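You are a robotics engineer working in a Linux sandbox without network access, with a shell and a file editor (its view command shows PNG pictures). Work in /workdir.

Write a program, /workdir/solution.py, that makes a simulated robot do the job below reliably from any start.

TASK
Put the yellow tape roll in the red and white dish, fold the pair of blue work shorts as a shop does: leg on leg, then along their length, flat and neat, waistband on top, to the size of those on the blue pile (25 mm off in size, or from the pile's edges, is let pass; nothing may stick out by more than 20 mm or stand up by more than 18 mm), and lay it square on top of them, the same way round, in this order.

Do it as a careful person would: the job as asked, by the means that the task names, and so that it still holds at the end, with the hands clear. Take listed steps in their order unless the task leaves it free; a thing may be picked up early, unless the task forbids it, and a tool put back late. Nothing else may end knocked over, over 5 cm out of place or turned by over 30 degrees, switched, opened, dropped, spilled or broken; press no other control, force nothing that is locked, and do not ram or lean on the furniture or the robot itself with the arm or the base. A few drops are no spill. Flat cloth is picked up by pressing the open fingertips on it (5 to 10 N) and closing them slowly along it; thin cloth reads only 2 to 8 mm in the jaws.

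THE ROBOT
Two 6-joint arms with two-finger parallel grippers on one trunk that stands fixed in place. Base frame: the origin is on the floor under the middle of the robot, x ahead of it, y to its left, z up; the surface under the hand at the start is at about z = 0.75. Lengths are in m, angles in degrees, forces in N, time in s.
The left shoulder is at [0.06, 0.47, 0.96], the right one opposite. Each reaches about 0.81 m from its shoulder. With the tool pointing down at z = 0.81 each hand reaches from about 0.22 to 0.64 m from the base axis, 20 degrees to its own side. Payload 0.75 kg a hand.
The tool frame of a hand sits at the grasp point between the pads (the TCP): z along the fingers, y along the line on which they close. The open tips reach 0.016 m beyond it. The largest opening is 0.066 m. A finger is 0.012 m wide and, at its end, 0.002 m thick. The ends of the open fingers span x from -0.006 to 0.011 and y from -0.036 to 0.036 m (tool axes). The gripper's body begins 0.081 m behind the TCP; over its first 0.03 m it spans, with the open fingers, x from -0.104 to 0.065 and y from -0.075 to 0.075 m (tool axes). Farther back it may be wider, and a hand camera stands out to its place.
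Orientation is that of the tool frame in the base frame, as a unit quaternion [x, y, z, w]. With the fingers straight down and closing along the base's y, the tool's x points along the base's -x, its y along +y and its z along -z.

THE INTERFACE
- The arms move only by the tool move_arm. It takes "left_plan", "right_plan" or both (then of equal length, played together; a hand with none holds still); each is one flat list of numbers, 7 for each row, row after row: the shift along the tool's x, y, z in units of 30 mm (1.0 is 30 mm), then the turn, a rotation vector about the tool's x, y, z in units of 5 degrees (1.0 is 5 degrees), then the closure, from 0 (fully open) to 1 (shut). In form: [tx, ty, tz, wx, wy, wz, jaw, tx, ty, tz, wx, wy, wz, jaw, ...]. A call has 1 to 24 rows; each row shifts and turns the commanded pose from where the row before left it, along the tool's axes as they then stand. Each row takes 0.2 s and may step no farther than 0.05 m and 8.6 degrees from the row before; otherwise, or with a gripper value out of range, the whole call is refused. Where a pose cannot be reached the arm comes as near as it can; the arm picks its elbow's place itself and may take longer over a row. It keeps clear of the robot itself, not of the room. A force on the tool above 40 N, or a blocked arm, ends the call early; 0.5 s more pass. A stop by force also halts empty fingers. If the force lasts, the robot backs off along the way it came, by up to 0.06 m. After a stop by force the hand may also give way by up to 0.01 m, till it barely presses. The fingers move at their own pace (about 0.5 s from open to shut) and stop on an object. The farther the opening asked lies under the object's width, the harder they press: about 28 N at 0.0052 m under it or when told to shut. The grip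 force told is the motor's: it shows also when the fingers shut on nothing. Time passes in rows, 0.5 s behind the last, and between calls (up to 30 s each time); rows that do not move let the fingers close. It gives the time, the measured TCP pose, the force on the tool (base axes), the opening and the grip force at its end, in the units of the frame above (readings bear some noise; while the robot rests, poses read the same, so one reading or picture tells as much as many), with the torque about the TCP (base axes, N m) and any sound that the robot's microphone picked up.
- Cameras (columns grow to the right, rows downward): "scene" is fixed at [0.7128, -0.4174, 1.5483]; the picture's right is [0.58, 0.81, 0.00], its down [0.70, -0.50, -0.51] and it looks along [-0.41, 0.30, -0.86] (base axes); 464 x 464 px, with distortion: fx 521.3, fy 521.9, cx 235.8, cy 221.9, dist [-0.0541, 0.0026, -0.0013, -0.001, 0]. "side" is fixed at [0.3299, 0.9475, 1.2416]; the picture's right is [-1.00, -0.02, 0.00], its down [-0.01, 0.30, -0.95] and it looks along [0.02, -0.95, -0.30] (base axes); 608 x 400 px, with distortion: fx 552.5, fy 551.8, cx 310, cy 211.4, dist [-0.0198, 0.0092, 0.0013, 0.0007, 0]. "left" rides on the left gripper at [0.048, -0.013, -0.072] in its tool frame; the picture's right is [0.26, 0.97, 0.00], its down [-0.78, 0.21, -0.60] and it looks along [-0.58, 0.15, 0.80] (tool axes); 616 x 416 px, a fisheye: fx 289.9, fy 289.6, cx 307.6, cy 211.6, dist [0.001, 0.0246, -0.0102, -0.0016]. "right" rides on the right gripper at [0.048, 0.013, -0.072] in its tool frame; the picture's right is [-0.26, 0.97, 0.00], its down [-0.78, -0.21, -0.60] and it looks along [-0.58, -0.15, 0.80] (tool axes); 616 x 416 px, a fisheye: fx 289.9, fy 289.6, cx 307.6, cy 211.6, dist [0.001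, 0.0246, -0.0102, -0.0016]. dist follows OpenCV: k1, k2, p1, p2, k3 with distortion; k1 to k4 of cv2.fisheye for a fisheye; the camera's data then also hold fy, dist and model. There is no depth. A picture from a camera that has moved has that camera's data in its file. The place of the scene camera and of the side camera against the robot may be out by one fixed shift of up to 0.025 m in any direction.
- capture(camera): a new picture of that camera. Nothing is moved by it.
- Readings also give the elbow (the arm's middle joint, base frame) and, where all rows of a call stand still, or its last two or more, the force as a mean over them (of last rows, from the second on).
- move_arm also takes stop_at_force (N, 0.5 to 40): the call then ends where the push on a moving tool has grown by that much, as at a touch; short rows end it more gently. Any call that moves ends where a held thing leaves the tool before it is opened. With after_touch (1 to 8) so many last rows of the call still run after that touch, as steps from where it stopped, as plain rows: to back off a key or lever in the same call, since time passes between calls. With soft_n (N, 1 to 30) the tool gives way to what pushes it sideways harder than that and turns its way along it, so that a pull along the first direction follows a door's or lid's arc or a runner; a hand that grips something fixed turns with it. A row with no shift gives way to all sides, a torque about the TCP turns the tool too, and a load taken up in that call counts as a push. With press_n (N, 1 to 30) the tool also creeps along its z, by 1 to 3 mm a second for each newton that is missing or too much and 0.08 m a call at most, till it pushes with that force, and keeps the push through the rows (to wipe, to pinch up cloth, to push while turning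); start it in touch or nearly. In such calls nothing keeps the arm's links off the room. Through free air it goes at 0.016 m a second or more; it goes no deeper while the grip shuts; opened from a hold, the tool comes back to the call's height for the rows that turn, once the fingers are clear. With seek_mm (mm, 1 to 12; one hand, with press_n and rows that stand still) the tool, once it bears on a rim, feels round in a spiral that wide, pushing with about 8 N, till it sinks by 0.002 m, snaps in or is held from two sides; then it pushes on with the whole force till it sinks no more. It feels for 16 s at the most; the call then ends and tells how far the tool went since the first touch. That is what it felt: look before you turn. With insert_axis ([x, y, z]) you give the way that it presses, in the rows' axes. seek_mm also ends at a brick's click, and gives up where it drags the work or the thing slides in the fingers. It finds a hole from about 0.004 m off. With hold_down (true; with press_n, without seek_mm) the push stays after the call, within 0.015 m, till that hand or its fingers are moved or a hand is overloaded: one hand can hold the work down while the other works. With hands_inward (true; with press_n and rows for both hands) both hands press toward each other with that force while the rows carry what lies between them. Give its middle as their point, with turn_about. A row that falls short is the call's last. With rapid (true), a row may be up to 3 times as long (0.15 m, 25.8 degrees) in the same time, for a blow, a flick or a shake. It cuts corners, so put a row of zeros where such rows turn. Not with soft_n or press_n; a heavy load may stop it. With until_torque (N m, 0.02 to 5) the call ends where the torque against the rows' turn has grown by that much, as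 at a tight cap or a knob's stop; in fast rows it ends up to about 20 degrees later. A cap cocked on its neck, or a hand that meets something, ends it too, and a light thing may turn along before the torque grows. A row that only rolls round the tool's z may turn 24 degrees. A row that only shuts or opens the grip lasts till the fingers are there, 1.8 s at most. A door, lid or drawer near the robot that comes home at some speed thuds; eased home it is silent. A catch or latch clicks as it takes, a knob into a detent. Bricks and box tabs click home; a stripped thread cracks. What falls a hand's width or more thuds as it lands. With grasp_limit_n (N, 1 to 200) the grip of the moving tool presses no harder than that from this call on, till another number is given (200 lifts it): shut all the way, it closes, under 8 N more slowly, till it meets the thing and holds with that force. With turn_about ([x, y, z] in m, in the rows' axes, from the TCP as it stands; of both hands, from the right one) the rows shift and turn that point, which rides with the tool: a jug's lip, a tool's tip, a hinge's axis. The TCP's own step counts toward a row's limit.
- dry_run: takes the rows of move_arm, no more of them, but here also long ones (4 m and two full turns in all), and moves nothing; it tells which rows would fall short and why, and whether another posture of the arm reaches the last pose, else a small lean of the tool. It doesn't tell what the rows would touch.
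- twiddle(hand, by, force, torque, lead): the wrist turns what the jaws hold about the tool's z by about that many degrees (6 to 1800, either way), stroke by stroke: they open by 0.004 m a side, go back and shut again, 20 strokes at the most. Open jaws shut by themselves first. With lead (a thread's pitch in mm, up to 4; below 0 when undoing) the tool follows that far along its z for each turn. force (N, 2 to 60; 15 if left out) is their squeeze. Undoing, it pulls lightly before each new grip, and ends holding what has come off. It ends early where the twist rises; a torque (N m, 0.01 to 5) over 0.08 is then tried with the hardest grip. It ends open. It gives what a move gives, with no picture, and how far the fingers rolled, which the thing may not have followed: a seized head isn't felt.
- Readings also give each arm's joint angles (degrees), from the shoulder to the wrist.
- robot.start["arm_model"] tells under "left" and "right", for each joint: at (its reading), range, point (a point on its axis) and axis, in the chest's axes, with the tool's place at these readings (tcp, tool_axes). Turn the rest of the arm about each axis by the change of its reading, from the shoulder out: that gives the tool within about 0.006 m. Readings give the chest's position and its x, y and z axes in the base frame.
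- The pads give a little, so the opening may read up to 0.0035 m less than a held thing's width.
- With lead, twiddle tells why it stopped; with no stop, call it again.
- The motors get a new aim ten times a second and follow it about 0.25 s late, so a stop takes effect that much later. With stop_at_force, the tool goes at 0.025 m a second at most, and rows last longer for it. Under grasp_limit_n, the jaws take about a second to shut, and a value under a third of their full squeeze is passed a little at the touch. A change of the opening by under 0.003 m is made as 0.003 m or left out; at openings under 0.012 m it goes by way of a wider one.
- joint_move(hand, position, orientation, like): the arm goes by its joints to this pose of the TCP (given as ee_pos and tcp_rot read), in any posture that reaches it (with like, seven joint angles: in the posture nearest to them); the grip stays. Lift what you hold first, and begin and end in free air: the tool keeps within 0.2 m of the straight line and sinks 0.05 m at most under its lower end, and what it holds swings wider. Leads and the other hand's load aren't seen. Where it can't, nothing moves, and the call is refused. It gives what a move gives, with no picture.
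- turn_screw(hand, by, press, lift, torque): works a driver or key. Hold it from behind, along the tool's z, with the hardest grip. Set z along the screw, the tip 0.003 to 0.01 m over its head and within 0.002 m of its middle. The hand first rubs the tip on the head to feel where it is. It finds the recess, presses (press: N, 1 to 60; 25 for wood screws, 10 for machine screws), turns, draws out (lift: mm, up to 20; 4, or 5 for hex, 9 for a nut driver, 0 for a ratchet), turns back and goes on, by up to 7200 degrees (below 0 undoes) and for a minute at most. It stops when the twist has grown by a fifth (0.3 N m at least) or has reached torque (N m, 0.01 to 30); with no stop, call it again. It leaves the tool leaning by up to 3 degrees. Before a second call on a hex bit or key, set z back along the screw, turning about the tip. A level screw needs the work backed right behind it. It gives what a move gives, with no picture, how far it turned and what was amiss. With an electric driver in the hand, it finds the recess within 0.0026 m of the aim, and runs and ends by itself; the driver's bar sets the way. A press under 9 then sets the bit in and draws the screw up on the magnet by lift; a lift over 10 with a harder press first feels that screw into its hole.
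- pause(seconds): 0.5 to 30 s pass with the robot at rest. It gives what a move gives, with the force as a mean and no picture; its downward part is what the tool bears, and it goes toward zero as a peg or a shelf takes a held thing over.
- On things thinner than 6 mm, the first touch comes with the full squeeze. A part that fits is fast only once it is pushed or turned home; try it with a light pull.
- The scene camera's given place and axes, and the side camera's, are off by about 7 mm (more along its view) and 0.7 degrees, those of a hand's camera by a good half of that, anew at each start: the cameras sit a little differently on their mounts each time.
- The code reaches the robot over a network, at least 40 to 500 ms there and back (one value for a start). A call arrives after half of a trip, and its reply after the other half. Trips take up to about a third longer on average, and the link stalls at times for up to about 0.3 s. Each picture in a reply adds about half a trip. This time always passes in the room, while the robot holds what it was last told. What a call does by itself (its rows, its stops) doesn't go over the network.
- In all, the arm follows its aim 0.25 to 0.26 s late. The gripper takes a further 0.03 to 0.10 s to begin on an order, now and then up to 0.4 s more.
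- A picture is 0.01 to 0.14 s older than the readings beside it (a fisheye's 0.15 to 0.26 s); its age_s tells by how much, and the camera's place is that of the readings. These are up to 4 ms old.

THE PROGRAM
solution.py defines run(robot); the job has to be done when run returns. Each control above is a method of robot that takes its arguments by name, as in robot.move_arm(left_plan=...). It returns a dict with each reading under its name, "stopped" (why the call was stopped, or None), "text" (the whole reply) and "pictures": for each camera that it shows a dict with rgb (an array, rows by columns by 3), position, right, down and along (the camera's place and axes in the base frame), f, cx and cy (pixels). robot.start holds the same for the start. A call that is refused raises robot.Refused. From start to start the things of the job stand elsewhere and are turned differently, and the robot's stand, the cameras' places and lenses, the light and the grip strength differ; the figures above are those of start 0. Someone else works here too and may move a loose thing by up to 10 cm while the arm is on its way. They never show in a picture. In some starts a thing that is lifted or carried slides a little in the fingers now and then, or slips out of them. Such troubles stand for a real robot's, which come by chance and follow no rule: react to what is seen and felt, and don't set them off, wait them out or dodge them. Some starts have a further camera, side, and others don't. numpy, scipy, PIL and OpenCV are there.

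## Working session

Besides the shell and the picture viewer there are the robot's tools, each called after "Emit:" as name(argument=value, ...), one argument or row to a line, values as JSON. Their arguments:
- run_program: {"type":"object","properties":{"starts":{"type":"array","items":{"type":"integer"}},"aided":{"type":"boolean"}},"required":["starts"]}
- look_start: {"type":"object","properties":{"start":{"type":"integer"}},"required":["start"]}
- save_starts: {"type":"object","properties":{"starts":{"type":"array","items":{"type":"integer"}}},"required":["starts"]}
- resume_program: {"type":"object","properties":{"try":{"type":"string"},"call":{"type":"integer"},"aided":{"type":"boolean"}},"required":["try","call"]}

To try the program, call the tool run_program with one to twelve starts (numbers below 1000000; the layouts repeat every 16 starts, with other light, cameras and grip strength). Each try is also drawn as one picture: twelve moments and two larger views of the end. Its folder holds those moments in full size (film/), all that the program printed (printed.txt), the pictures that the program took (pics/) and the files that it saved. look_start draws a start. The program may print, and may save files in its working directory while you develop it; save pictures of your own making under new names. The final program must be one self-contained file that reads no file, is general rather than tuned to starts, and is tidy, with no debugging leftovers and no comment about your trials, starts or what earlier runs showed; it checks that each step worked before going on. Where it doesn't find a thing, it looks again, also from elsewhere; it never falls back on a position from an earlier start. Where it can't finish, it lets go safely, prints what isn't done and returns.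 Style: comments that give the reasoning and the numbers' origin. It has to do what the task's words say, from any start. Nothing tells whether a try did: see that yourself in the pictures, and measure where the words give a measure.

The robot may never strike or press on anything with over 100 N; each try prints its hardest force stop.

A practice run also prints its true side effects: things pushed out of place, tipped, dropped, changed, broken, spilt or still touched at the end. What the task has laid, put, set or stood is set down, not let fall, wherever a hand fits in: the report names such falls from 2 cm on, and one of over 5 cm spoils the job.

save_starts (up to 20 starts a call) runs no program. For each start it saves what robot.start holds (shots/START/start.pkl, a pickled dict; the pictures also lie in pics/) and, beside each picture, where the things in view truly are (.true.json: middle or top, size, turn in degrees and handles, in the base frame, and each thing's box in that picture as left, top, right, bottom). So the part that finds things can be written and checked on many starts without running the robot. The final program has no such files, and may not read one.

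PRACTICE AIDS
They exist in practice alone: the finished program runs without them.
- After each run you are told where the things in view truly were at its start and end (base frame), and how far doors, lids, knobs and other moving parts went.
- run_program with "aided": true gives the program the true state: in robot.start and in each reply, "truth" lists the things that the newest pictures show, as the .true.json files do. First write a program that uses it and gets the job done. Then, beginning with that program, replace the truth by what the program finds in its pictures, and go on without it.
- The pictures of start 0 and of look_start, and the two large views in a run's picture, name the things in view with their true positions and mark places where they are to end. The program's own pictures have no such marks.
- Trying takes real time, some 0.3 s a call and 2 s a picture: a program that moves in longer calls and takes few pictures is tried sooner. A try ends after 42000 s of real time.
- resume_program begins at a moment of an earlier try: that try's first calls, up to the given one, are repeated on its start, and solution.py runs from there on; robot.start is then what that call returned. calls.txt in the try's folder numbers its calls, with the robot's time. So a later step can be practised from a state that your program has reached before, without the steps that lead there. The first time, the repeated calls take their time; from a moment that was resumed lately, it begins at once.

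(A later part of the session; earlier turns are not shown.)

```bash
cd /workdir; cat src/b_vision.py src/f_pile.py src/g_run.py
```

```text
# ---------------------------------------------------------------- pictures

# A hull round one finger in the tool's axes, with y counted outward from its pad.
FINGER = np.array([(-0.006, 0, TIP), (0.011, 0, TIP), (-0.006, 0.003, TIP), (0.011, 0.003, TIP),
                   (0.022, 0, -0.05), (-0.028, 0, -0.055), (-0.028, 0.025, -0.05),
                   (0.022, 0.028, -0.035), (0.03, 0.032, -0.075), (-0.028, 0, -0.081)])


class View:
    """One picture. The camera truly stands turned about `pivot` and shifted from where it is told.

    `error` holds that turn (a rotation vector in the base's axes) and the shift, `doubt` the
    standard deviation of each of the six numbers.
    """

    def __init__(self, camera, picture, error, doubt, hand_pose=None, opening=OPEN):
        self.camera = camera
        self.told = np.array(picture['position'], float)
        self.axes = np.array([picture['right'], picture['down'], picture['along']], float)
        self.lens = np.array([[picture['f'], 0, picture['cx']],
                              [0, picture.get('fy', picture['f']), picture['cy']], [0, 0, 1]], float)
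        self.fisheye = picture.get('model') == 'fisheye'
        self.distortion = np.array(picture.get('dist', np.zeros(5)), float)
        self.pivot = self.told if hand_pose is None else hand_pose[0]
        self.error = np.array(error, float)
        self.doubt = np.array(doubt, float)
        self.rgb = cv2.GaussianBlur(np.asarray(picture['rgb'], np.float32), (0, 0), 0.8)
        self.clear = np.ones(self.rgb.shape[:2], np.uint8)
        if hand_pose is not None:
            self.hide_fingers(hand_pose, opening)
        red, green, blue = np.moveaxis(self.rgb, 2, 0)
        # Ratios don't change with the light: the cloth has about +0.15, the wood -0.15 to -0.35
        # and the grey robot about 0. Only the tape has far more green than its red and blue.
        self.blueness = (blue - red) / (blue + red + 12)
        self.yellowness = (2 * green - red - blue) / (red + 10)
        self.cloth = (self.blueness > 0.06) & (blue - red > 7) & (green > red) & (green < 1.05 * blue)

    def hide_fingers(self, hand_pose, opening):
        position, axes = hand_pose
        hidden = np.zeros_like(self.clear)
        share = np.linspace(0, 1, 9)[:, None, None, None]   # the fisheye bends the hull's edges
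        for side in (-1, 1):
            hull = (FINGER + [0, opening / 2, 0]) * [1, side, 1]
            points = (hull[:, None] * share + hull[None] * (1 - share)).reshape(-1, 3)
            pixels = self.pixels(position + points @ axes.T - self.told)
            cv2.fillConvexPoly(hidden, cv2.convexHull(pixels.astype(np.int32)), 1)
        rows, columns = np.indices(hidden.shape)
        in_circle = np.hypot(columns - self.lens[0, 2], rows - self.lens[1, 2]) < 1.03 * self.lens[0, 0]
        self.clear = ((cv2.dilate(hidden, np.ones((17, 17), np.uint8)) == 0) & in_circle).astype(np.uint8)

    def pixels(self, directions):
        """Where directions, in the base's axes as they are told, fall in the picture."""
        x, y, z = np.moveaxis(directions @ self.axes.T, -1, 0)
        k = self.distortion
        if self.fisheye:
            radius = np.hypot(x, y) + 1e-12
            angle = np.minimum(np.arctan2(radius, z), 1.5)
            scale = angle * np.polyval([k[3], k[2], k[1], k[0], 1], angle ** 2) / radius
            x, y = x * scale, y * scale
        else:
            x, y = x / np.maximum(z, 1e-3), y / np.maximum(z, 1e-3)
            r2 = np.minimum(x * x + y * y, 2)
            scale = np.polyval([k[4], k[1], k[0], 1], r2)
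            x, y = (x * scale + 2 * k[2] * x * y + k[3] * (r2 + 2 * x * x),
                    y * scale + k[2] * (r2 + 2 * y * y) + 2 * k[3] * x * y)
        return np.stack([x, y], -1) * np.diag(self.lens)[:2] + self.lens[:2, 2]

    def directions(self, pixels):
        undistort = cv2.fisheye.undistortPoints if self.fisheye else cv2.undistortPoints
        flat = undistort(np.asarray(pixels, float).reshape(-1, 1, 2), self.lens, self.distortion).reshape(-1, 2)
        rays = np.c_[flat, np.ones(len(flat))] @ self.axes
        return rays / np.linalg.norm(rays, axis=1)[:, None]

    def place(self, error):
        turn = rotation(error[:3])
        return self.pivot + turn @ (self.told - self.pivot) + error[3:], turn

    def on_plane(self, directions, height, error):
        centre, turn = self.place(error)
        rays = directions @ turn.T
        return centre[:2] + rays[:, :2] * ((height - centre[2]) / np.minimum(rays[:, 2], -0.05))[:, None]

    def sample(self, image, pixels):
        """Values of an image at pixels (any shape of at least two axes); 0 outside the picture."""
        pixels = np.asarray(pixels, np.float32)
        grid = pixels if pixels.ndim == 3 else pixels[:, None]
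        values = cv2.remap(image.astype(np.float32), grid[..., 0], grid[..., 1], cv2.INTER_LINEAR)
        return values if pixels.ndim == 3 else values[:, 0]

    def plane_pixels(self, xs, ys, height):
        """Where a grid on a level plane (rows along x, columns along y) falls in the picture."""
        centre, turn = self.place(self.error)
        x, y = np.meshgrid(xs, ys, indexing='ij')
        return self.pixels((np.stack([x, y, np.full_like(x, height)], -1) - centre) @ turn)

    def edges(self):
        """Directions to where cloth borders on wood, and to points just inside those."""
        mask = cv2.morphologyEx(self.cloth.astype(np.uint8), cv2.MORPH_OPEN, np.ones((3, 3), np.uint8))
        contours, _ = cv2.findContours(mask, cv2.RETR_LIST, cv2.CHAIN_APPROX_NONE)
        border = [contour[::3, 0] for contour in contours if len(contour) > 60]
        if not border:
            return np.zeros((0, 3)), np.zeros((0, 3))
        border = np.concatenate(border).astype(np.float32)
        soft = cv2.GaussianBlur(mask.astype(np.float32), (0, 0), 2.5)
        out = -np.c_[self.sample(cv2.Sobel(soft, -1, 1, 0), border), self.sample(cv2.Sobel(soft, -1, 0, 1), border)]
        out /= np.linalg.norm(out, axis=1)[:, None] + 1e-6
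        # Wood is warmer and brighter in red than the cloth, even in its shadow; the arms are darker.
        red_out, red_in = (self.sample(self.rgb[..., 0], border + step * out) for step in (6, -3))
        wood = (self.sample(self.blueness, border + 6 * out) < -0.07) & (red_out > np.maximum(60, 1.05 * red_in))
        seen = np.minimum(self.sample(self.clear, border), self.sample(self.clear, border + 7 * out)) > 0.99
        edge = self.directions(border + 0.5 * out)
        # Rays flatter than 20 degrees are too coarse, and they reach the room beyond the table.
        keep = wood & seen & (edge[:, 2] < -0.34)
        return edge[keep], self.directions(border - 2 * out)[keep]


def mount_error(view, hand_pose, opening):
    """How far a hand's camera sits from its told place, in the tool's axes; None if that isn't clear.

    It is up to 8 mm off, and the two fingertips are marks at known places that show it.
    """
    position, axes = hand_pose
    rows, columns = np.indices(view.clear.shape)
    pixels, light = np.stack([columns, rows], -1), view.rgb.max(2)
    corners, found = [], []
    for side in (-1, 1):
        # The fingertip's corner on the camera's side, and a point farther up the finger.
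        corners.append(position + axes @ [0.008, side * (opening / 2 + 0.001), TIP] - view.told)
        tip, shank = view.pixels(corners[-1] + np.array([(0, 0, 0), (-0.005, side * 0.0125, -0.03)]) @ axes.T)
        near = np.linalg.norm(pixels - tip, axis=2) < 32
        finger = np.percentile(light[np.linalg.norm(pixels - shank, axis=2) < 20], 70)
        dark = near & (light < finger + 0.35 * (np.percentile(light[near], 75) - finger))
        count, labels, sizes, _ = cv2.connectedComponentsWithStats(dark.astype(np.uint8))
        if count < 2:
            return None
        points = pixels[labels == 1 + sizes[1:, cv2.CC_STAT_AREA].argmax()]
        ahead = points @ (tip - shank) / np.linalg.norm(tip - shank)
        found.append(points[ahead > ahead.max() - 1.5].mean(0))
    fit = least_squares(lambda shift: np.ravel(view.pixels(corners - axes @ shift) - found), np.zeros(3), x_scale=0.001)
    return fit.x if np.abs(fit.fun).max() < 2.5 and np.abs(fit.x).max() < 0.012 else None


class Border:
    """The cloth's edge points of one view, for fitting a shape to them."""

    def __init__(self, view, shape):
        self.view = view
        self.rays, inside = view.edges()
        bottom, top = shape.heights
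        points = view.on_plane(self.rays, bottom, view.error)
        # A step in the picture is drawn out along the line of sight; undoing that gives the normal.
        sight = points - view.place(view.error)[0][:2]
        distance = np.linalg.norm(sight, axis=1)[:, None] + 1e-9
        step = points - view.on_plane(inside, bottom, view.error)
        step -= sight / distance * ((step * sight / distance).sum(1) * (1 - self.rays[:, 2] ** 2))[:, None]
        self.normals = step / (np.linalg.norm(step, axis=1)[:, None] + 1e-9)
        # Against the table a near side shows its foot and a far side its top.
        self.heights = np.where((self.normals * sight).sum(1) < 0, bottom, top)
        # Cloth lies within some 2 mm of its outline, and a pixel covers more from far and flat.
        self.noise = 0.002 + 0.003 * (view.told[2] - TABLE) / self.rays[:, 2] ** 2

    def points(self, error=None):
        return self.view.on_plane(self.rays, self.heights, self.view.error if error is None else error)


def search_shape(views, shape, guess, reach, swing):
    """The frame within `reach` and `swing` of the guess at which most edge points lie on the shape."""
    borders = [Border(view, shape) for view in views]
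    points = np.concatenate([border.points() for border in borders])
    normals = np.concatenate([border.normals for border in borders])
    middle = shape.corners.mean(0)
    size = np.linalg.norm(shape.corners - middle, axis=1).max()
    centre = guess.to_base(middle)
    near = np.flatnonzero(np.linalg.norm(points - centre, axis=1) < size + 1.5 * reach)
    near = near[::max(1, len(near) // 120)]
    step = reach / 5
    best_score, best = 0.0, guess
    if not len(near):
        return best
    shifts = step * np.stack(np.meshgrid(range(-5, 6), range(-5, 6)), -1).reshape(-1, 2)
    for angle in guess.angle + np.linspace(-swing, swing, 9):
        own = turned(points[near] - centre - shifts[:, None], -angle) + middle
        _, distance = shape.nearest(own.reshape(-1, 2), np.tile(turned(normals[near], -angle), (len(shifts), 1)))
        scores = np.maximum(0, 1 - distance.reshape(len(shifts), -1) / (1.5 * step)).sum(1)
        if scores.max() > best_score:
            best_score = scores.max()
            best = Frame(centre + shifts[scores.argmax()] - turned(middle, angle), angle)
    return best


def fit_shape(views, shape, guess, slack=(0.05, 20.0), first=0.03):
    """Fit the shape's frame and each view's error to the edge points; give the frame and the length seen.

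    A known flat shape fixes a camera's tilt and its place against the shape, and two cameras a
    known way apart fix the heading too. `slack` is how far the frame may be from the guess, and
    `first` how far off the outline a point may be and still count at the beginning.
    """
    borders = [Border(view, shape) for view in views]
    prior = np.concatenate([guess.origin, [guess.angle]] + [view.error for view in views])
    doubt = np.concatenate([[slack[0], slack[0], slack[1]]] + [view.doubt for view in views])
    x = prior.copy()

    def own_points(x, i):
        return Frame(x, x[2]).to_own(borders[i].points(x[3 + 6 * i:9 + 6 * i]))

    for scale in np.geomspace(first, 0.004, 16):
        matrix, vector = np.eye(len(x)), (prior - x) / doubt
        for i, border in enumerate(borders):
            points = own_points(x, i)
            side, distance = shape.nearest(points, turned(border.normals, -x[2]))
            normals = shape.normals[side]
            miss = ((points - shape.corners[side]) * normals).sum(1)
            # Neighbouring points err together, so four of them count as one.
            weight = 0.25 / border.noise ** 2 / (1 + (distance / np.maximum(scale, border.noise)) ** 2) ** 3
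            slopes = np.zeros((len(points), len(x)))
            for j in [0, 1, 2, *range(3 + 6 * i, 9 + 6 * i)]:
                nudged = x.copy()
                nudged[j] += 1e-3 * doubt[j]
                slopes[:, j] = ((own_points(nudged, i) - points) * normals).sum(1) / 1e-3
            matrix += slopes.T @ (slopes * weight[:, None])
            vector -= slopes.T @ (weight * miss)
        x += np.linalg.solve(matrix, vector) * doubt
    left_in_doubt = np.sqrt(np.diag(np.linalg.inv(matrix))) * doubt
    matched = []
    for i, (view, border) in enumerate(zip(views, borders)):
        view.error, view.doubt = x[3 + 6 * i:9 + 6 * i], left_in_doubt[3 + 6 * i:9 + 6 * i]
        points = own_points(x, i)
        matched.append(points[shape.nearest(points, turned(border.normals, -x[2]))[1] < 0.012])
    return Frame(x, x[2]), shape.coverage(np.concatenate(matched))


def find_circle(view, height, steps, near, reach, hidden=False):
    """The middle of a round thing within `reach` of `near`, or None.

    Each step is an image, two radii and the least by which the image is higher at the first radius
    than at the second. All have to hold on most of the 24 spokes that are in sight.
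    """
    cell, margin = 0.002, 40
    span = np.arange(-int(reach / cell) - margin, int(reach / cell) + margin + 1) * cell
    pixels = view.plane_pixels(near[0] + span, near[1] + span, height)
    seen = view.sample(np.where(hidden, 0, view.clear), pixels) > 0.99

    def on_spokes(array, radius):
        starts = [np.round(radius * unit(angle) / cell).astype(int) + margin for angle in range(0, 360, 15)]
        size = len(span) - 2 * margin
        return np.array([array[row:row + size, column:column + size] for row, column in starts])

    valid, agreeing, score = True, True, 0
    for image, high, low, least in steps:
        flat = cv2.GaussianBlur(view.sample(image, pixels), (0, 0), 0.8)
        contrast = (on_spokes(flat, high) - on_spokes(flat, low)) / least
        valid = valid & on_spokes(seen, high) & on_spokes(seen, low)
        agreeing = agreeing & (contrast > 1)
        score = score + np.clip(contrast, -1, 8)
    count, agreeing = valid.sum(0), (agreeing & valid).sum(0)
    score = (score * valid).sum(0) / np.sqrt(np.maximum(count, 1)) * (agreeing >= np.maximum(7, 0.6 * count))
    if score.max() <= 0:
        return None
    row, column = np.unravel_index(score.argmax(), score.shape)
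    return np.array([near[0] + span[row + margin], near[1] + span[column + margin]])


def find_tape(view, near, reach):
    """A yellow ring, less yellow both inside and outside."""
    inner, outer = TAPE_RADII
    steps = [(view.yellowness, inner + 0.004, inner - 0.004, 0.04), (view.yellowness, outer - 0.004, outer + 0.005, 0.04)]
    return find_circle(view, TABLE + TAPE_HEIGHT + 0.003, steps, near, reach)


def find_dish(view, near, reach):
    """A disc that is whiter than the wood round it, inside a thin red rim. The roll may hide part of it."""
    red, green, _ = np.moveaxis(view.rgb, 2, 0)
    redness = (red - green) / (red + green + 12)
    white = np.where(view.cloth | (view.rgb.sum(2) < 200), -0.3, view.blueness)
    steps = [(white, DISH_RADIUS - 0.011, DISH_RADIUS + 0.005, 0.03), (redness, DISH_RADIUS, DISH_RADIUS - 0.008, 0.012)]
    roll = cv2.dilate((view.yellowness > 0.15).astype(np.uint8), np.ones((7, 7), np.uint8)) > 0
    return find_circle(view, DISH_RIM, steps, near, reach, roll)
# ---------------------------------------------------------------- onto the pile
# Only the left hand gets to the pile. Hanging from one hand the shorts would fall into pleats, so
# they are drawn there by their lifted corner and steered like a trailer.

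MIDDLE = np.array([0.131, -0.155])   # of the folded shorts' weight, in their frame
TOW_GRIP = np.array([0.027, -0.036])   # the left hand's place in that frame; the jaws hold the first 22 mm upright
# The hand comes in right over the pile's waist corner, so that this meets the cloth where it is lifted.
ENTRY = np.array([0.308, -0.222])
LAST_LEG = 0.07
SWING = 1.2   # lifted over the pile, the shorts swing this much farther than a trailer would
SET_HEIGHT = PILE_TOP + 0.04
# The grip's height by the way that is left. The legs sag under the top half, and the pile's waist
# corner, 0.3 m before the end, would catch in them; so they are lifted well over it.
TOW_HEIGHTS = np.array([(0, SET_HEIGHT), (0.07, 0.855), (0.12, 0.855), (0.19, 0.915), (0.32, 0.915), (0.4, 0.855)])
# Where the cloth stands highest: along the cross fold and at both ends of the waistband. Each pat
# has its u and v, its yaw, its opening and the thickness of the cloth there, pressed flat.
PATS = ((0.022, -0.05, 0, 0.06, 0.005), (0.018, -0.045, 0, 0.026, 0.005), (0.018, -0.14, 0, 0.06, 0.005),
        (0.018, -0.235, 0, 0.06, 0.004), (0.016, -0.235, 0, 0.026, 0.004),
        (0.248, -0.182, -90, 0.026, 0.0), (0.255, -0.032, 0, 0.04, 0.0))


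def tow_pose(place, angle, height):
    """The hand turns with the shorts, but stays 15 degrees short of its wrist's stop at 175."""
    yaw = max(angle - 90, heading_of(place[:2] - SHOULDER['left'][:2]) - 160)
    return reaching('left', xyz(place, height), tool(yaw))


def tow_plan(start, pile, grip, skew):
    """The hand's poses on a way that ends square on the pile.

    It has three straight legs. On the long second one the shorts swing into line whatever went
    before, and the heading of the short last one is chosen to leave them square.
    """
    axis, length = heading_of(TOW_GRIP - MIDDLE), np.linalg.norm(TOW_GRIP - MIDDLE)

    def headings(places):
        angles = [LAID.angle]
        for step in np.diff(places, axis=0):
            angles.append(trailing(angles[-1] + axis, step, length) - axis)
        return angles

    entry, end = pile.to_base([ENTRY, grip])
    # A skew fold leaves the whole heap turned its way, by about a quarter of that angle.
    square = pile.angle - SWING - skew / 4
    knees = [end - LAST_LEG * unit(pile.angle + heading) for heading in np.arange(105, 165, 0.5)]
    knee = min(knees, key=lambda knee: abs(wrap(headings([start, entry, knee, end])[-1] - square)))
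    places = np.vstack([np.linspace(start, entry, 7)[:-1], np.linspace(entry, knee, 12)[:-1], np.linspace(knee, end, 4)])
    to_go = np.r_[np.cumsum(np.linalg.norm(np.diff(places[::-1], axis=0), axis=1))[::-1], 0]
    return [tow_pose(*step) for step in zip(places, headings(places), np.interp(to_go, *TOW_HEIGHTS.T))]


def follow_pile(arms, pile):
    """Look at the pile's corner just ahead of the hand; from so near, its u is sure to 3 mm."""
    views = [arms.look('left')]
    corner, seen = fit_shape(views, PILE_CORNER, search_shape(views, PILE_CORNER, pile, 0.05, 4), (0.03, 2), 0.012)
    if seen < 0.12:
        return pile
    ahead = pile.to_own(corner.origin)[0]
    # More than the far look can err by means that the cloth has dragged the top pair. That turns
    # it too, so its middle has gone less far, and more along the hand's way, than its corner.
    dragged = max(0.0, -ahead - 0.008)
    return Frame(pile.to_base((0.8 * ahead, 0.5 * dragged)), pile.angle)


def draw_onto_pile(arms, pile, top):
    """Gives the pile's frame as it was last seen."""
    start = arms.place('left')[:2]
    # From the grip to the waistband it is 244 mm, give or take 20; both ends share that difference.
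    longer = np.clip(FOLDED[:, 0].max() - top.to_own(start)[0] - 0.244, -0.02, 0.02)
    grip = TOW_GRIP - (0.6 * longer, 0)
    # The long line from the grip to the waistband's inner end shows the skew better than the edges do.
    neck = np.array([FOLDED[:, 0].max(), 0])
    skew = heading_of(top.to_base(neck) - start) - heading_of(neck - TOW_GRIP) - LAID.angle
    poses = tow_plan(start, pile, grip, skew)
    # Over the pile it goes at a third of the speed, so that cloth which snags has time to slip off.
    for leg, speed in ((poses[:7], 0.15), (poses[7:-1], 0.05)):
        arms.move({'left': leg}, speed=speed)
        check_grips(arms, ['left'])
    pile = follow_pile(arms, pile)
    end = tow_pose(pile.to_base(grip), pile.angle, SET_HEIGHT)
    arms.move({'left': [end]}, speed=0.1)
    arms.settle({'left': end}, 0.003)
    arms.grip({'left': 0.033})
    arms.move({'left': [tow_pose(pile.to_base(grip + (back, 0)), pile.angle, SET_HEIGHT + rise)
                        for back, rise in ((-0.01, 0.045), (0.0, 0.065))]})
    return pile


def pat(arms, pile, u, v, yaw, opening, thickness):
    """Press the cloth down with both fingertips; stroking it would pull the layers apart."""
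    pose = reaching('left', *tips_at(pile.at(u, v, PILE_TOP + thickness), tool(pile.angle + yaw)))
    arms.move({'left': [raised(pose, 0.06)]}, openings={'left': opening})
    arms.move({'left': [raised(pose, 0.02), pose]}, speed=0.08, touching=True)
    arms.grip({'left': opening}, 2)
    arms.move({'left': [raised(pose, 0.06)]})


def check_pile(arms, pile):
    """Seen from above, the heap has to show the pile's outline and no cloth far outside it."""
    arms.move({'left': [(pile.at(0.14, -0.05, 1.1), tool(pile.angle - 90))]}, openings={'left': OPEN})
    view = arms.look('left')
    _, seen = fit_shape([view], HEAP, pile, slack=(0.01, 2))
    points = pile.to_own(Border(view, HEAP).points())
    points = points[np.linalg.norm(points - FOLDED.mean(0), axis=1) < 0.4]
    outside = [-cv2.pointPolygonTest(FOLDED.astype(np.float32), tuple(point), True) for point in points]
    if seen < 0.4 or np.percentile(outside, 97) > 0.03:   # 25 mm, and 5 for the measuring
        raise Failed('cloth shows beyond the edges of the pile')


def lay_on_pile(arms, pile, top):
    pile = draw_onto_pile(arms, pile, top)
    for where in PATS:
        pat(arms, pile, *where)
    check_pile(arms, pile)
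# ---------------------------------------------------------------- the job

def let_go(arms):
    """Set down whatever is held and take the hands clear."""
    for hand in HANDS:
        if arms.holds(hand):
            low = reaching(hand, xyz(arms.place(hand), TAPE_GRIP + TIP), arms.pose(hand)[1])
            arms.move({hand: [low]}, touching=True, stop_at_force=15)
            arms.grip({hand: 0.033})
    for hand in HANDS:
        arms.lift([hand], max(0.0, 0.95 - arms.place(hand)[2]))


def run(robot):
    arms = Arms(robot)
    to_do = ['putting the tape roll in the dish', 'folding the shorts leg on leg',
             'folding them along their length', 'laying them square on the pile']
    try:
        survey(arms, PILE_VIEW[0], (0.38, -0.36, 1.1))
        put_tape_in_dish(arms)
        to_do.pop(0)
        shorts = fold_leg_on_leg(arms, survey(arms, (0.4, 0.22, 1.1), (0.4, -0.22, 1.1)))
        pile = find_pile(arms)
        strip = find_strip(arms, shorts)
        to_do.pop(0)
        top = fold_along_length(arms, strip)
        to_do.pop(0)
        lay_on_pile(arms, pile, top)
    except (Failed, robot.Refused) as trouble:
        print(f'Not done: {"; ".join(to_do)}. Reason: {trouble}.')
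        let_go(arms)
    else:
        print('The tape roll is in the dish and the shorts lie folded on the pile.')
```

```bash
cd /workdir; cat src/d_tape.py; cat dev/g11.py; cat dev/hook.py; ls runs | tail -30
```

```text
# ---------------------------------------------------------------- looking round

PILE_VIEW = (np.array([0.38, 0.56, 1.13]), tool(-90))


def level_view(view):
    """Fit the spread shorts in one view, which tells the camera's tilt; give their frame and the length seen."""
    anywhere = Frame((0.26, 0), 0)   # in front of the robot, the hem nearer than the waistband
    doubt = view.doubt
    found = fit_shape([view], SHORTS, search_shape([view], SHORTS, anywhere, 0.2, 24), slack=(0.15, 20), first=0.06)
    view.doubt = doubt   # the same edges are to be fitted once more
    return found


def survey(arms, left, right):
    """Find the spread shorts from both sides, and by them each camera's error."""
    for scale in np.array([(1, 1, 1), (1, 0.7, 1), (1, 0.5, 1)]):
        arms.move({'left': [(left * scale, tool(-90))], 'right': [(right * scale, tool(90))]},
                  openings=dict.fromkeys(HANDS, OPEN))
        views = [arms.look(hand) for hand in HANDS]
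        # Hands twisted against each other see the shorts 0.1 m apart, too far for one fit to begin with.
        (one, other), seen = zip(*map(level_view, views))
        if min(seen) > 0.8:   # a third of the outline
            break
    else:
        raise Failed('the shorts are not to be seen lying spread out')
    shorts, _ = fit_shape(views, SHORTS, Frame((one.origin + other.origin) / 2, (one.angle + other.angle) / 2), first=0.05)
    scene = arms.look('scene')
    if fit_shape([scene], SHORTS, shorts, slack=(0.001, 0.1))[1] > 0.6:
        views.append(scene)
    for view in views:
        arms.learn(view)
    return shorts


def find_pile(arms):
    """The pile stands beside the shorts, where only the left hand gets."""
    for aside in ((0, 0, 0), (0.08, 0, 0), (0, -0.12, 0)):
        arms.move({'left': [(PILE_VIEW[0] + aside, PILE_VIEW[1])]}, openings={'left': OPEN})
        views = [arms.look('left')]
        pile, seen = fit_shape(views, PILE, search_shape(views, PILE, Frame((0.28, 0.66), 0), 0.15, 24))
        if seen > 0.45:
            return pile
    raise Failed('the pile is not to be seen')


# ---------------------------------------------------------------- the tape roll

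TAPE_GRIP = TABLE + 0.008   # the fingertips' height, a little under the middle of the roll
TAPE_OPENING = 0.042        # puts one finger in the middle of the hole
TAPE_RELEASE = 0.021        # 3.5 mm on each side of the roll's wall


def over(place, height):
    """The right hand's pose with its fingertips at that height, astride the far wall of a roll there.

    The roll is only 4 mm narrower than the open jaws, so it is taken by its wall. The jaws close
    along x, which keeps them off the shorts beside it.
    """
    point = xyz(np.add(place, (np.mean(TAPE_RADII), 0)), height)
    return tips_at(point, reaching('right', point + TIP * UP, tool(90))[1])


def locate(arms, finder, name, near, reach):
    """Look for a thing from here, then with the fixed camera, then from higher up and from aside."""
    place = finder(arms.look('right'), near, reach)
    if place is None:
        place = finder(arms.look('scene'), near, reach)
    for aside in ((0, -0.04), (-0.06, -0.1), (0.08, 0.04)):
        if place is None:
            spot = np.maximum(np.add(near, aside), (0.27, -0.52))
            arms.move({'right': [raised(arms.pose('right'), 0.02), over(spot, 0.97)]})
            place = finder(arms.look('right'), near, max(reach, 0.25))
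    if place is None:
        raise Failed(f'the {name} is not to be seen')
    return place


def holds_tape(arms):
    return 0.008 < arms.width('right') < 0.02   # the wall is 14 mm thick


def pick_tape(arms, tape):
    """Come down on the roll, looking again each time, since it may be moved meanwhile."""
    hover = TABLE + 0.05
    for height in (hover + 0.05, hover, hover, hover, hover):
        arms.move({'right': [over(tape, height)]}, openings={'right': TAPE_OPENING})
        tape = locate(arms, find_tape, 'tape roll', tape, 0.13)
        if np.linalg.norm(over(tape, hover)[0] - arms.place('right')) < 0.016:
            break
    arms.move({'right': [over(tape, TABLE + 0.032)]})
    arms.settle({'right': over(tape, TABLE + 0.032)}, 0.003)
    grasp = over(tape, TAPE_GRIP)
    arms.move({'right': [grasp]}, touching=True, stop_at_force=15)
    too_high = arms.place('right')[2] - grasp[0][2]
    if too_high > 0.007:   # a finger has come down on the roll
        return False
    if too_high < -0.003:   # tips so low would meet the dish before the roll does
        arms.settle({'right': grasp}, 0.003)
    arms.shut(['right'])
    return holds_tape(arms)


def set_tape_down(arms, dish):
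    """Carry the roll just over the dish's rim and set it on the dish's floor."""
    under_tips = arms.place('right')[2] - TIP - TABLE
    height = DISH_RIM + 0.013 + under_tips
    arms.move({'right': [raised(arms.pose('right'), DISH_RIM + 0.013 - TABLE)]}, speed=0.12)
    for _ in range(4):
        if not holds_tape(arms):
            return
        arms.move({'right': [over(dish, height)]}, speed=0.15)
        dish = locate(arms, find_dish, 'dish', dish, 0.13)
        if np.linalg.norm(over(dish, height)[0] - arms.place('right')) < 0.025:
            break
    floor = DISH_FLOOR + under_tips
    arms.move({'right': [over(dish, height), over(dish, floor + 0.013)]}, speed=0.12)
    arms.move({'right': [over(dish, floor - 0.002)]}, touching=True, stop_at_force=10)
    # The dish's wall rises right beside the roll, so the hand gives way as the outer finger opens.
    arms.move({'right': [over(dish - (0.003, 0), floor + 0.003)]}, openings={'right': TAPE_RELEASE}, touching=True)


def put_tape_in_dish(arms):
    middle = np.array([0.42, -0.38])   # of the free part of the table to the right of the shorts
    arms.move({'right': [over(middle - (0.02, 0.04), 1.0)]})
    tape = locate(arms, find_tape, 'tape roll', middle, 0.3)
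    dish = locate(arms, find_dish, 'dish', middle, 0.3)
    for _ in range(5):
        if pick_tape(arms, tape):
            set_tape_down(arms, dish)
        arms.move({'right': [raised(arms.pose('right'), 0.06), over(dish + (0.04, -0.03), 0.96)]},
                  openings={'right': max(arms.opening['right'], TAPE_RELEASE)})
        dish = locate(arms, find_dish, 'dish', dish, 0.15)
        tape = locate(arms, find_tape, 'tape roll', dish, 0.35)
        if np.linalg.norm(tape - dish) < DISH_RADIUS - TAPE_RADII[1]:
            return
    raise Failed('the tape roll did not get into the dish')


_send, _move = Arms.send, Arms.move
_TOW = [0]
def _caller(n=2):
    f = _inspect.currentframe()
    for _ in range(n): f = f.f_back
    return f
def _new_move(self, ways, speed=0.24, **k):
    f = _caller(); name = f.f_code.co_name
    _TOW[0] = name == 'draw_onto_pile' and speed < 0.06
    _move(self, ways, speed, **k); _TOW[0] = 0
    if name == 'carry': snap(self, 'carry', 'scene', 'right')
    if name == 'lift' and f.f_back.f_code.co_name == 'pinch_fold': snap(self, 'pinched', 'right', 'left', 'scene')
    if name == 'draw_onto_pile' and speed == 0.15: snap(self, 'tow', 'left', 'side')
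_new_move.__code__ = _new_move.__code__.replace(co_name='move')
def send(self, rows, **options):
    if not _TOW[0]: return _send(self, rows, **options)
    for first in range(0, len(rows['left']), 6):
        last = _send(self, {'left': rows['left'][first:first + 6]}, **options)
        if last is not None: return first + last
        snap(self, 'tow', 'left', 'side')
Arms.move, Arms.send = _new_move, send
_pf, _lp = pinch_fold, lay_on_pile
def pinch_fold_(arms, strip):
    _LOG.append(('strip', dict(origin=strip.origin, angle=strip.angle, _n=arms.robot.n, _state=_state()))); _pf(arms, strip)
def lay_on_pile(arms, pile, top):
    _LOG.append(('frames', dict(pile=(pile.origin, pile.angle), top=(top.origin, top.angle), _n=arms.robot.n, _state=_state()))); _lp(arms, pile, top)
pinch_fold = pinch_fold_
_run = run
def _body(robot):
    _run(robot); snap(_ARMS[-1], 'end', 'left', 'scene', 'side')
run = _wrap_run(_body)

# ================================================================ practice only
import pickle as _pickle, inspect as _inspect, time as _time, traceback as _tb
np.set_printoptions(precision=3, suppress=True, linewidth=200)
_LOG = []; _T = {}; _T0 = _time.time(); _ARMS = []
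def dbg(*a):
    with open('dbg.txt', 'a') as f: print(*a, file=f)
_LOW = ('send', 'move', 'settle', 'grip', 'shut', 'press', 'look', 'move_arm', 'capture', 'pause', '_where', 'wrapped', '<listcomp>', '<dictcomp>', '<genexpr>', 'snap')
def _where():
    f = _inspect.currentframe(); names = []
    while f is not None and f.f_code.co_name in _LOW: names.append(f.f_code.co_name); f = f.f_back
    return '%s:%d' % (f.f_code.co_name, f.f_lineno), names[-1]
def _state():
    import copy
    return copy.deepcopy({k: v for k, v in vars(_ARMS[-1]).items() if k not in ('robot', 'reading')}) if _ARMS else None
class _Proxy:
    def __init__(s, robot): s.r = robot; s.start = robot.start; s.Refused = robot.Refused; s.last = robot.start; s.n = 0; s.tag = None; s.note(robot.start)
    def note(s, r):
        for o in r.get('truth', []):
            if o['name'].startswith('folded') and o['centre'][2] < 0.766: continue
            _T[o['name']] = o
    def move_arm(s, **kw):
        r = s.last = s.r.move_arm(**kw); s.n += 1; w, how = _where()
        opts = {k: v for k, v in kw.items() if not k.endswith('_plan')}
        _LOG.append(('move ' + w, dict({k: v for k, v in r.items() if k != 'text'}, _plans=kw, _n=s.n, **{'_state': _state()}), opts))
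        for h in HANDS:
            if h + '_plan' in kw:
                p = np.array(r[h + '_ee_pos']); d = np.round((p - _ARMS[-1].aim[h][0]) * 1000).astype(int) if _ARMS else ''
                dbg('%3d t=%.1f(%d) %s %s %s n=%d p=%s d=%s F=%s w=%.4f g=%.0f %s %s' % (s.n, r['t'], _time.time() - _T0, w, how, h[0].upper(), len(kw[h + '_plan']) // 7, p, d, np.round(r[h + '_contact_force']).astype(int), r[h + '_gripper_width'], r[h + '_grip_force'], ' '.join('%s=%s' % (k, np.round(v, 2)) for k, v in opts.items()), ('STOP ' + str(r['stopped'])[:70]) if r['stopped'] else ' '.join('SHORT %s %s' % (k[:5], v) for k, v in r.items() if 'out of reach' in k)))
        return r
    def pause(s, **kw): s.n += 1; s.last = s.r.pause(**kw); return s.last
    def capture(s, camera):
        r = s.r.capture(camera=camera); s.n += 1; s.note(r); tag = s.tag or _where()[0]
        r = dict(r, state={k: v for k, v in s.last.items() if k not in ('pictures', 'text')}, _n=s.n, _state=_state())
        if _ARMS: r['twist'] = _ARMS[-1].twist(camera, _ARMS[-1].place(camera)) if camera in HANDS else _ARMS[-1].scene_error
        _LOG.append(('cap %s %s' % (camera, tag), r))
        o = [o for o in r.get('truth', []) if o['name'] == 'pair of blue work shorts']
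        dbg('%3d cap %s %s' % (s.n, camera, tag), *(('corners', o[0]['own_corners'], 'top', o[0]['top_z'], 'neck', o[0].get('neck'), 'ext', o[0].get('corners')) if o else ()))
        return r
def snap(arms, tag, *cams):
    arms.robot.tag = tag
    for c in cams:
        try: arms.robot.capture(camera=c)
        except arms.robot.Refused: pass
    arms.robot.tag = None
_init = Arms.__init__
def _new_init(self, robot): _init(self, robot); _ARMS.append(self)
Arms.__init__ = _new_init
_fit = fit_shape
def fit_shape(views, shape, guess, *a, **k):
    f, seen = _fit(views, shape, guess, *a, **k)
    name = ([n for n, v in globals().items() if v is shape] + ['?'])[0]
    dbg('    fit', name, 'guess', guess.origin, '%.1f' % guess.angle, '->', f.origin, '%.1f' % f.angle, 'seen %.2f' % seen, *['%s w=%s dp=%s' % (v.camera, np.round(np.degrees(v.error[:3]), 1), np.round(v.error[3:] * 1000)) for v in views])
    return f, seen
def _finder(fn, name):
    def wrapped(view, *a, **k):
        p = fn(view, *a, **k); t = _T.get(name)
        dbg('    find', name, view.camera, p, '' if p is None or t is None else 'err %s' % np.round((p - t['centre'][:2]) * 1000))
        return p
    return wrapped
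find_tape = _finder(find_tape, 'yellow tape roll'); find_dish = _finder(find_dish, 'red and white dish')
_TAPES = [(0.468,-0.373),(0.492,-0.317),(0.426,-0.334),(0.533,-0.314),(0.529,-0.353),(0.545,-0.309),(0.515,-0.305),(0.46,-0.39),(0.447,-0.381),(0.459,-0.309),(0.472,-0.365),(0.499,-0.321),(0.495,-0.333),(0.482,-0.406),(0.553,-0.302),(0.499,-0.348)]
def _layout():
    o = _T.get('yellow tape roll')
    return 0 if o is None else int(np.argmin([np.hypot(o['centre'][0] - x, o['centre'][1] - y) for x, y in _TAPES]))
def _wrap_run(body):
    def run(robot):
        p = _Proxy(robot)
        try: body(p)
        except Exception: dbg(_tb.format_exc()); print(_tb.format_exc()[-300:])
        finally: _pickle.dump(_LOG, open('log.pkl', 'wb'))
    return run
046_start180
047_start180
048_start180
049_start180
050_start180
051_start180
052_start192
052_start193
052_start194
052_start195
052_start196
052_start197
052_start198
052_start199
052_start200
052_start201
052_start202
052_start203
053_start101
053_start104
053_start118
053_start125
053_start180
053_start193
053_start196
053_start203
053_start212
053_start228
053_start244
053_start260
```

```bash
cd /workdir; cat tmp/sl.py; cat tmp/pp.py; cat tmp/ev52.py; cat tmp/ev35.py; cat tmp/top44.py; cat dev/build.sh; ls runs/053_start101; ls runs/053_start101/* | head -60
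```

```text
import sys,re; sys.path.insert(0,'dev'); sys.path.insert(0,'tmp')
from off import *
from ev35 import mm
run=int(sys.argv[1])
for s in (list(map(int,sys.argv[2:])) or starts(run)):
    L=log(run,s); i=[k for k,e in enumerate(L) if e[0]=='strip'][0]; st=L[i][1]; strip=Frame(st['origin'],st['angle'])
    pts=lambda o:np.array(o['own_corners']+[o['neck']])
    tr=lambda e:[o for o in e[1].get('truth',[]) if o['name'].startswith('pair')]
    o0=[tr(e)[0] for e in L[:i] if e[0].startswith('cap') and tr(e)][-1]
    print('==',s,'L%d'%(s%16),'strength %.0f'%st['_state']['strength'],'twistR',np.round(np.degrees(st['_state']['twists']['right'][-1][1]),1),'strip marks',mm(strip.to_own(pts(o0)[:,:2])))
    for e in L[i:]:
        if e[0].startswith('cap scene pinched') or e[0].startswith('cap scene carry'):
            r=e[1]['state']; P=[np.array(r[h+'_ee_pos']) for h in HANDS]; o=tr(e)
            line='  %s w %.1f %.1f g %.0f %.0f gap %.0f'%(e[0][10:],*[1000*r[h+'_gripper_width'] for h in HANDS],*[r[h+'_grip_force'] for h in HANDS],1000*np.linalg.norm(P[0]-P[1]))
            if o:
                q=pts(o[0])
                if 'pinched' in e[0]: line+=' at %s moved %s'%(mm([strip.to_own(p[:2]) for p in P]),mm((strip.to_own(q[:,:2])-strip.to_own(pts(o0)[:,:2]))[:4]))
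                else: line+=' hem-R %s waist-R %s'%(mm(np.linalg.norm(q[:2]-P[1],axis=1)),mm(np.linalg.norm(q[2:4]-P[1],axis=1)))
            print(line)
import sys,re; sys.path.insert(0,'dev'); sys.path.insert(0,'tmp')
from off import *
from mont import mont
run=int(sys.argv[1]); tag=sys.argv[2]; idx=int(sys.argv[3]); ims=[]
for s in map(int,sys.argv[4:]):
    L=log(run,s); e=[e for e in L if e[0].startswith('cap '+tag)][idx]; cam=tag.split()[0]
    im=e[1]['pictures'][cam]['rgb'][::-1,::-1,::-1][90:400,130:500]
    im=cv2.resize(np.clip(255*(im/255.)**0.6,0,255).astype(np.uint8),None,fx=1.2,fy=1.2,interpolation=cv2.INTER_CUBIC)
    cv2.putText(im,'%d w%.1f'%(s,1000*e[1]['state'][cam+'_gripper_width']),(5,20),0,0.6,(0,255,255),2); ims.append(im)
mont(ims,4,'tmp/m.png')
import sys; sys.path.insert(0,'tmp')
from ev35 import *
D52={192:[(0.337,0.551,0.79),(0.381,0.367,0.778),(0.413,0.38,0.787),(0.494,0.501,0.786),(0.485,0.485,0.795),(0.492,0.68,0.798),(0.358,0.531,-88)],
193:[(0.378,0.532,0.788),(0.425,0.38,0.751),(0.462,0.384,0.752),(0.518,0.472,0.753),(0.513,0.457,0.77),(0.533,0.648,0.78),(0.35,0.545,-87)],
194:[(0.363,0.529,0.79),(0.427,0.362,0.783),(0.449,0.351,0.764),(0.529,0.481,0.782),(0.495,0.489,0.802),(0.496,0.675,0.785),(0.368,0.515,-85)],
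195:[(0.375,0.533,0.79),(0.43,0.352,0.783),(0.447,0.363,0.787),(0.548,0.497,0.785),(0.525,0.476,0.789),(0.525,0.669,0.796),(0.395,0.513,-87)],
196:[(0.383,0.537,0.792),(0.393,0.345,0.756),(0.516,0.47,0.751),(0.562,0.588,0.751),(0.463,0.412,0.797),(0.468,0.505,0.795),(0.386,0.521,-89)],
197:[(0.343,0.554,0.79),(0.406,0.373,0.774),(0.444,0.391,0.785),(0.504,0.519,0.787),(0.487,0.514,0.796),(0.473,0.707,0.792),(0.363,0.531,-84)],
198:[(0.365,0.564,0.79),(0.428,0.375,0.788),(0.459,0.394,0.78),(0.513,0.517,0.785),(0.507,0.51,0.796),(0.503,0.705,0.797),(0.373,0.54,-89)],
199:[(0.337,0.576,0.79),(0.387,0.386,0.783),(0.418,0.405,0.792),(0.493,0.536,0.785),(0.486,0.521,0.793),(0.481,0.715,0.796),(0.353,0.547,-89)],
200:[(0.402,0.544,0.79),(0.454,0.369,0.785),(0.478,0.374,0.787),(0.564,0.478,0.786),(0.545,0.478,0.799),(0.561,0.672,0.79),(0.421,0.521,-91)],
201:[(0.343,0.574,0.79),(0.414,0.4,0.783),(0.432,0.412,0.788),(0.505,0.53,0.786),(0.485,0.507,0.793),(0.492,0.701,0.8),(0.362,0.539,-89)],
202:[(0.439,0.542,0.791),(0.497,0.374,0.784),(0.531,0.379,0.789),(0.587,0.467,0.787),(0.567,0.463,0.796),(0.6,0.652,0.801),(0.463,0.52,-90)],
203:[(0.413,0.593,0.79),(0.477,0.423,0.783),(0.511,0.432,0.784),(0.566,0.527,0.784),(0.546,0.527,0.796),(0.561,0.721,0.792),(0.423,0.557,-86)]}
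if __name__=='__main__': report(D52)
import sys; sys.path.insert(0,'dev'); sys.path.insert(0,'tmp')
from off import *
mm=lambda a:np.round(np.array(a)*1000).astype(int).tolist()
P0=[(0.358,0.531,-88),(0.389,0.516,-90),(0.372,0.513,-86),(0.395,0.512,-87),(0.386,0.521,-89),(0.364,0.53,-84),(0.373,0.54,-89),(0.353,0.547,-89),(0.421,0.521,-91),(0.362,0.539,-89),(0.463,0.52,-90),(0.454,0.536,-94),(0.376,0.515,-90),(0.385,0.527,-88),(0.49,0.53,-84),(0.442,0.519,-85)]
fr=lambda p:Frame(np.array(p[:2])+turned([-0.139,0.1585],p[2]+90),p[2]+90)
# start: middle, hemL, hemR, waistR, waistL, neck, top pair
D={104:[(0.384,0.565,0.79),(0.433,0.383,0.784),(0.463,0.402,0.787),(0.545,0.503,0.786),(0.529,0.503,0.797),(0.54,0.697,0.791),(0.403,0.534,-88)],
105:[(0.344,0.566,0.79),(0.402,0.392,0.783),(0.418,0.39,0.787),(0.501,0.509,0.787),(0.487,0.51,0.797),(0.497,0.702,0.787),(0.362,0.539,-89)],
106:[(0.453,0.538,0.791),(0.511,0.362,0.783),(0.541,0.366,0.78),(0.599,0.467,0.787),(0.575,0.468,0.8),(0.604,0.659,0.798),(0.463,0.52,-90)],
107:[(0.437,0.555,0.79),(0.481,0.369,0.788),(0.509,0.381,0.786),(0.595,0.497,0.785),(0.576,0.49,0.793),(0.594,0.68,0.794),(0.454,0.536,-94)],
114:[(0.35,0.537,0.79),(0.408,0.376,0.784),(0.442,0.372,0.787),(0.522,0.483,0.787),(0.497,0.492,0.803),(0.499,0.678,0.787),(0.372,0.513,-86)],
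118:[(0.32,0.589,0.79),(0.381,0.41,0.796),(0.424,0.441,0.788),(0.476,0.545,0.785),(0.461,0.522,0.794),(0.462,0.716,0.798),(0.342,0.557,-84)],
125:[(0.335,0.572,0.79),(0.406,0.397,0.788),(0.435,0.417,0.786),(0.49,0.526,0.786),(0.485,0.519,0.796),(0.478,0.713,0.798),(0.356,0.545,-83)],
129:[(0.379,0.539,0.79),(0.446,0.362,0.781),(0.474,0.39,0.782),(0.535,0.488,0.784),(0.524,0.474,0.791),(0.528,0.667,0.793),(0.389,0.516,-90)],
140:[(0.362,0.539,0.79),(0.421,0.354,0.782),(0.459,0.387,0.787),(0.51,0.483,0.784),(0.511,0.471,0.795),(0.513,0.665,0.793),(0.376,0.515,-90)],
144:[(0.339,0.556,0.79),(0.387,0.371,0.776),(0.411,0.382,0.793),(0.498,0.506,0.785),(0.486,0.504,0.797),(0.483,0.699,0.791),(0.358,0.531,-88)],
151:[(0.331,0.567,0.79),(0.368,0.382,0.78),(0.409,0.399,0.791),(0.49,0.517,0.785),(0.482,0.507,0.794),(0.485,0.701,0.801),(0.351,0.548,-89)],
190:[(0.47,0.567,0.79),(0.53,0.369,0.788),(0.564,0.399,0.788),(0.622,0.537,0.785),(0.615,0.512,0.79),(0.607,0.706,0.799),(0.489,0.53,-84)]}
def report(D):
    for s,d in D.items():
        p=fr(d[-1]); own=lambda q:mm(np.r_[p.to_own(q[:2]),q[2]-0.782])
        print(s,'L%d'%(s%16),'drag',mm(np.linalg.norm(np.subtract(d[-1][:2],P0[s%16][:2]))),'mid',own(d[0])[:2],'hem',own(d[1]),own(d[2]),'waist',own(d[3]),own(d[4]),'neck',own(d[5]))
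if __name__=='__main__': report(D)
# top-down views of the last left picture, fitted to the heap, with true marks
import sys,glob,json; sys.path.insert(0,'dev'); sys.path.insert(0,'tmp')
from off import *
from mont import mont
from ev35 import fr,D
from ev44 import D44
def load(path):
    p=json.load(open(path[:-4]+'.json')); p['rgb']=cv2.imread(path)[...,::-1].copy(); return p
def hand_view(path,cam='left',opening=OPEN):
    p=load(path); s=1 if cam=='left' else -1
    C=np.array([[0.26*s,0.97,0],[-0.78,0.21*s,-0.6],[-0.58,0.15*s,0.8]]); U,_,Vt=np.linalg.svd(np.array([p['right'],p['down'],p['along']]).T@C); A=U@Vt
    return View(cam,p,np.zeros(6),[np.radians(4)]*3+[0.004]*3,(np.array(p['position'])-A@[0.048,-0.013*s,-0.072],A),opening),p
def top(run,s,d,z=0.79):
    p=fr(d[-1]); v,pic=hand_view(sorted(glob.glob('runs/%03d_start%d/pics/*left.png'%(run,s)))[-1])
    fit_shape([v],HEAP,p,slack=(0.001,0.1))
    us=np.arange(0.34,-0.06,-0.001); vs=np.arange(0.05,-0.37,-0.001)
    U,V=np.meshgrid(us,vs,indexing='ij'); xy=p.to_base(np.stack([U,V],-1).reshape(-1,2)).reshape(*U.shape,2)
    c,t=v.place(v.error); px=v.pixels((np.dstack([xy,np.full(U.shape,z)])-c)@t).astype(np.float32)
    im=cv2.remap(pic['rgb'][...,::-1].copy(),px[...,0],px[...,1],cv2.INTER_CUBIC)
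    im=np.clip(255*(im/255.)**0.7*1.15,0,255).astype(np.uint8)
    to=lambda q:(int((0.05-q[1])*1000),int((0.34-q[0])*1000))
    cv2.rectangle(im,to((0,0)),to((0.278,-0.317)),(0,255,255),1)
    for q in d[1:6]: cv2.circle(im,to(p.to_own(q[:2])),2,(0,0,255),-1)
    cv2.putText(im,'%d'%s,(3,14),0,0.5,(255,255,255),1)
    return im
if __name__=='__main__': mont([top(44,s,d) for s,d in D44.items()],4,'tmp/m.png')
#!/bin/bash
# build.sh [variant file]: final program, or practice build with the hook and a variant
cd /workdir
for f in src/*.py; do cat $f; echo; done | cat -s > /tmp/_s.py
python - <<P
import re
s=''.join(open(f).read().rstrip('\n')+'\n\n\n' for f in sorted(__import__('glob').glob('src/*.py'))).rstrip('\n')+'\n'
if '$1': s+=open('dev/hook.py').read()+open('$1').read()
open('solution.py','w').write(s)
P
calls.txt
dbg.txt
film
film.png
log.pkl
pics
printed.txt
solution.py
runs/053_start101/calls.txt
runs/053_start101/dbg.txt
runs/053_start101/film.png
runs/053_start101/log.pkl
runs/053_start101/printed.txt
runs/053_start101/solution.py

runs/053_start101/film:
00_0s.png
01_16s.png
02_30s.png
03_57s.png
04_72s.png
05_91s.png
06_111s.png
07_128s.png
08_140s.png
09_172s.png
10_203s.png
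11_221s.png

runs/053_start101/pics:
000_left.json
000_left.png
000_right.json
000_right.png
000_scene.json
000_scene.png
000_side.json
000_side.png
002_left.json
002_left.png
003_right.json
003_right.png
004_scene.json
004_scene.png
006_right.json
006_right.png
007_right.json
007_right.png
009_right.json
009_right.png
012_right.json
012_right.png
019_right.json
019_right.png
025_right.json
025_right.png
026_right.json
026_right.png
029_left.json
029_left.png
030_right.json
030_right.png
031_scene.json
031_scene.png
041_left.json
041_left.png
053_right.json
053_right.png
```

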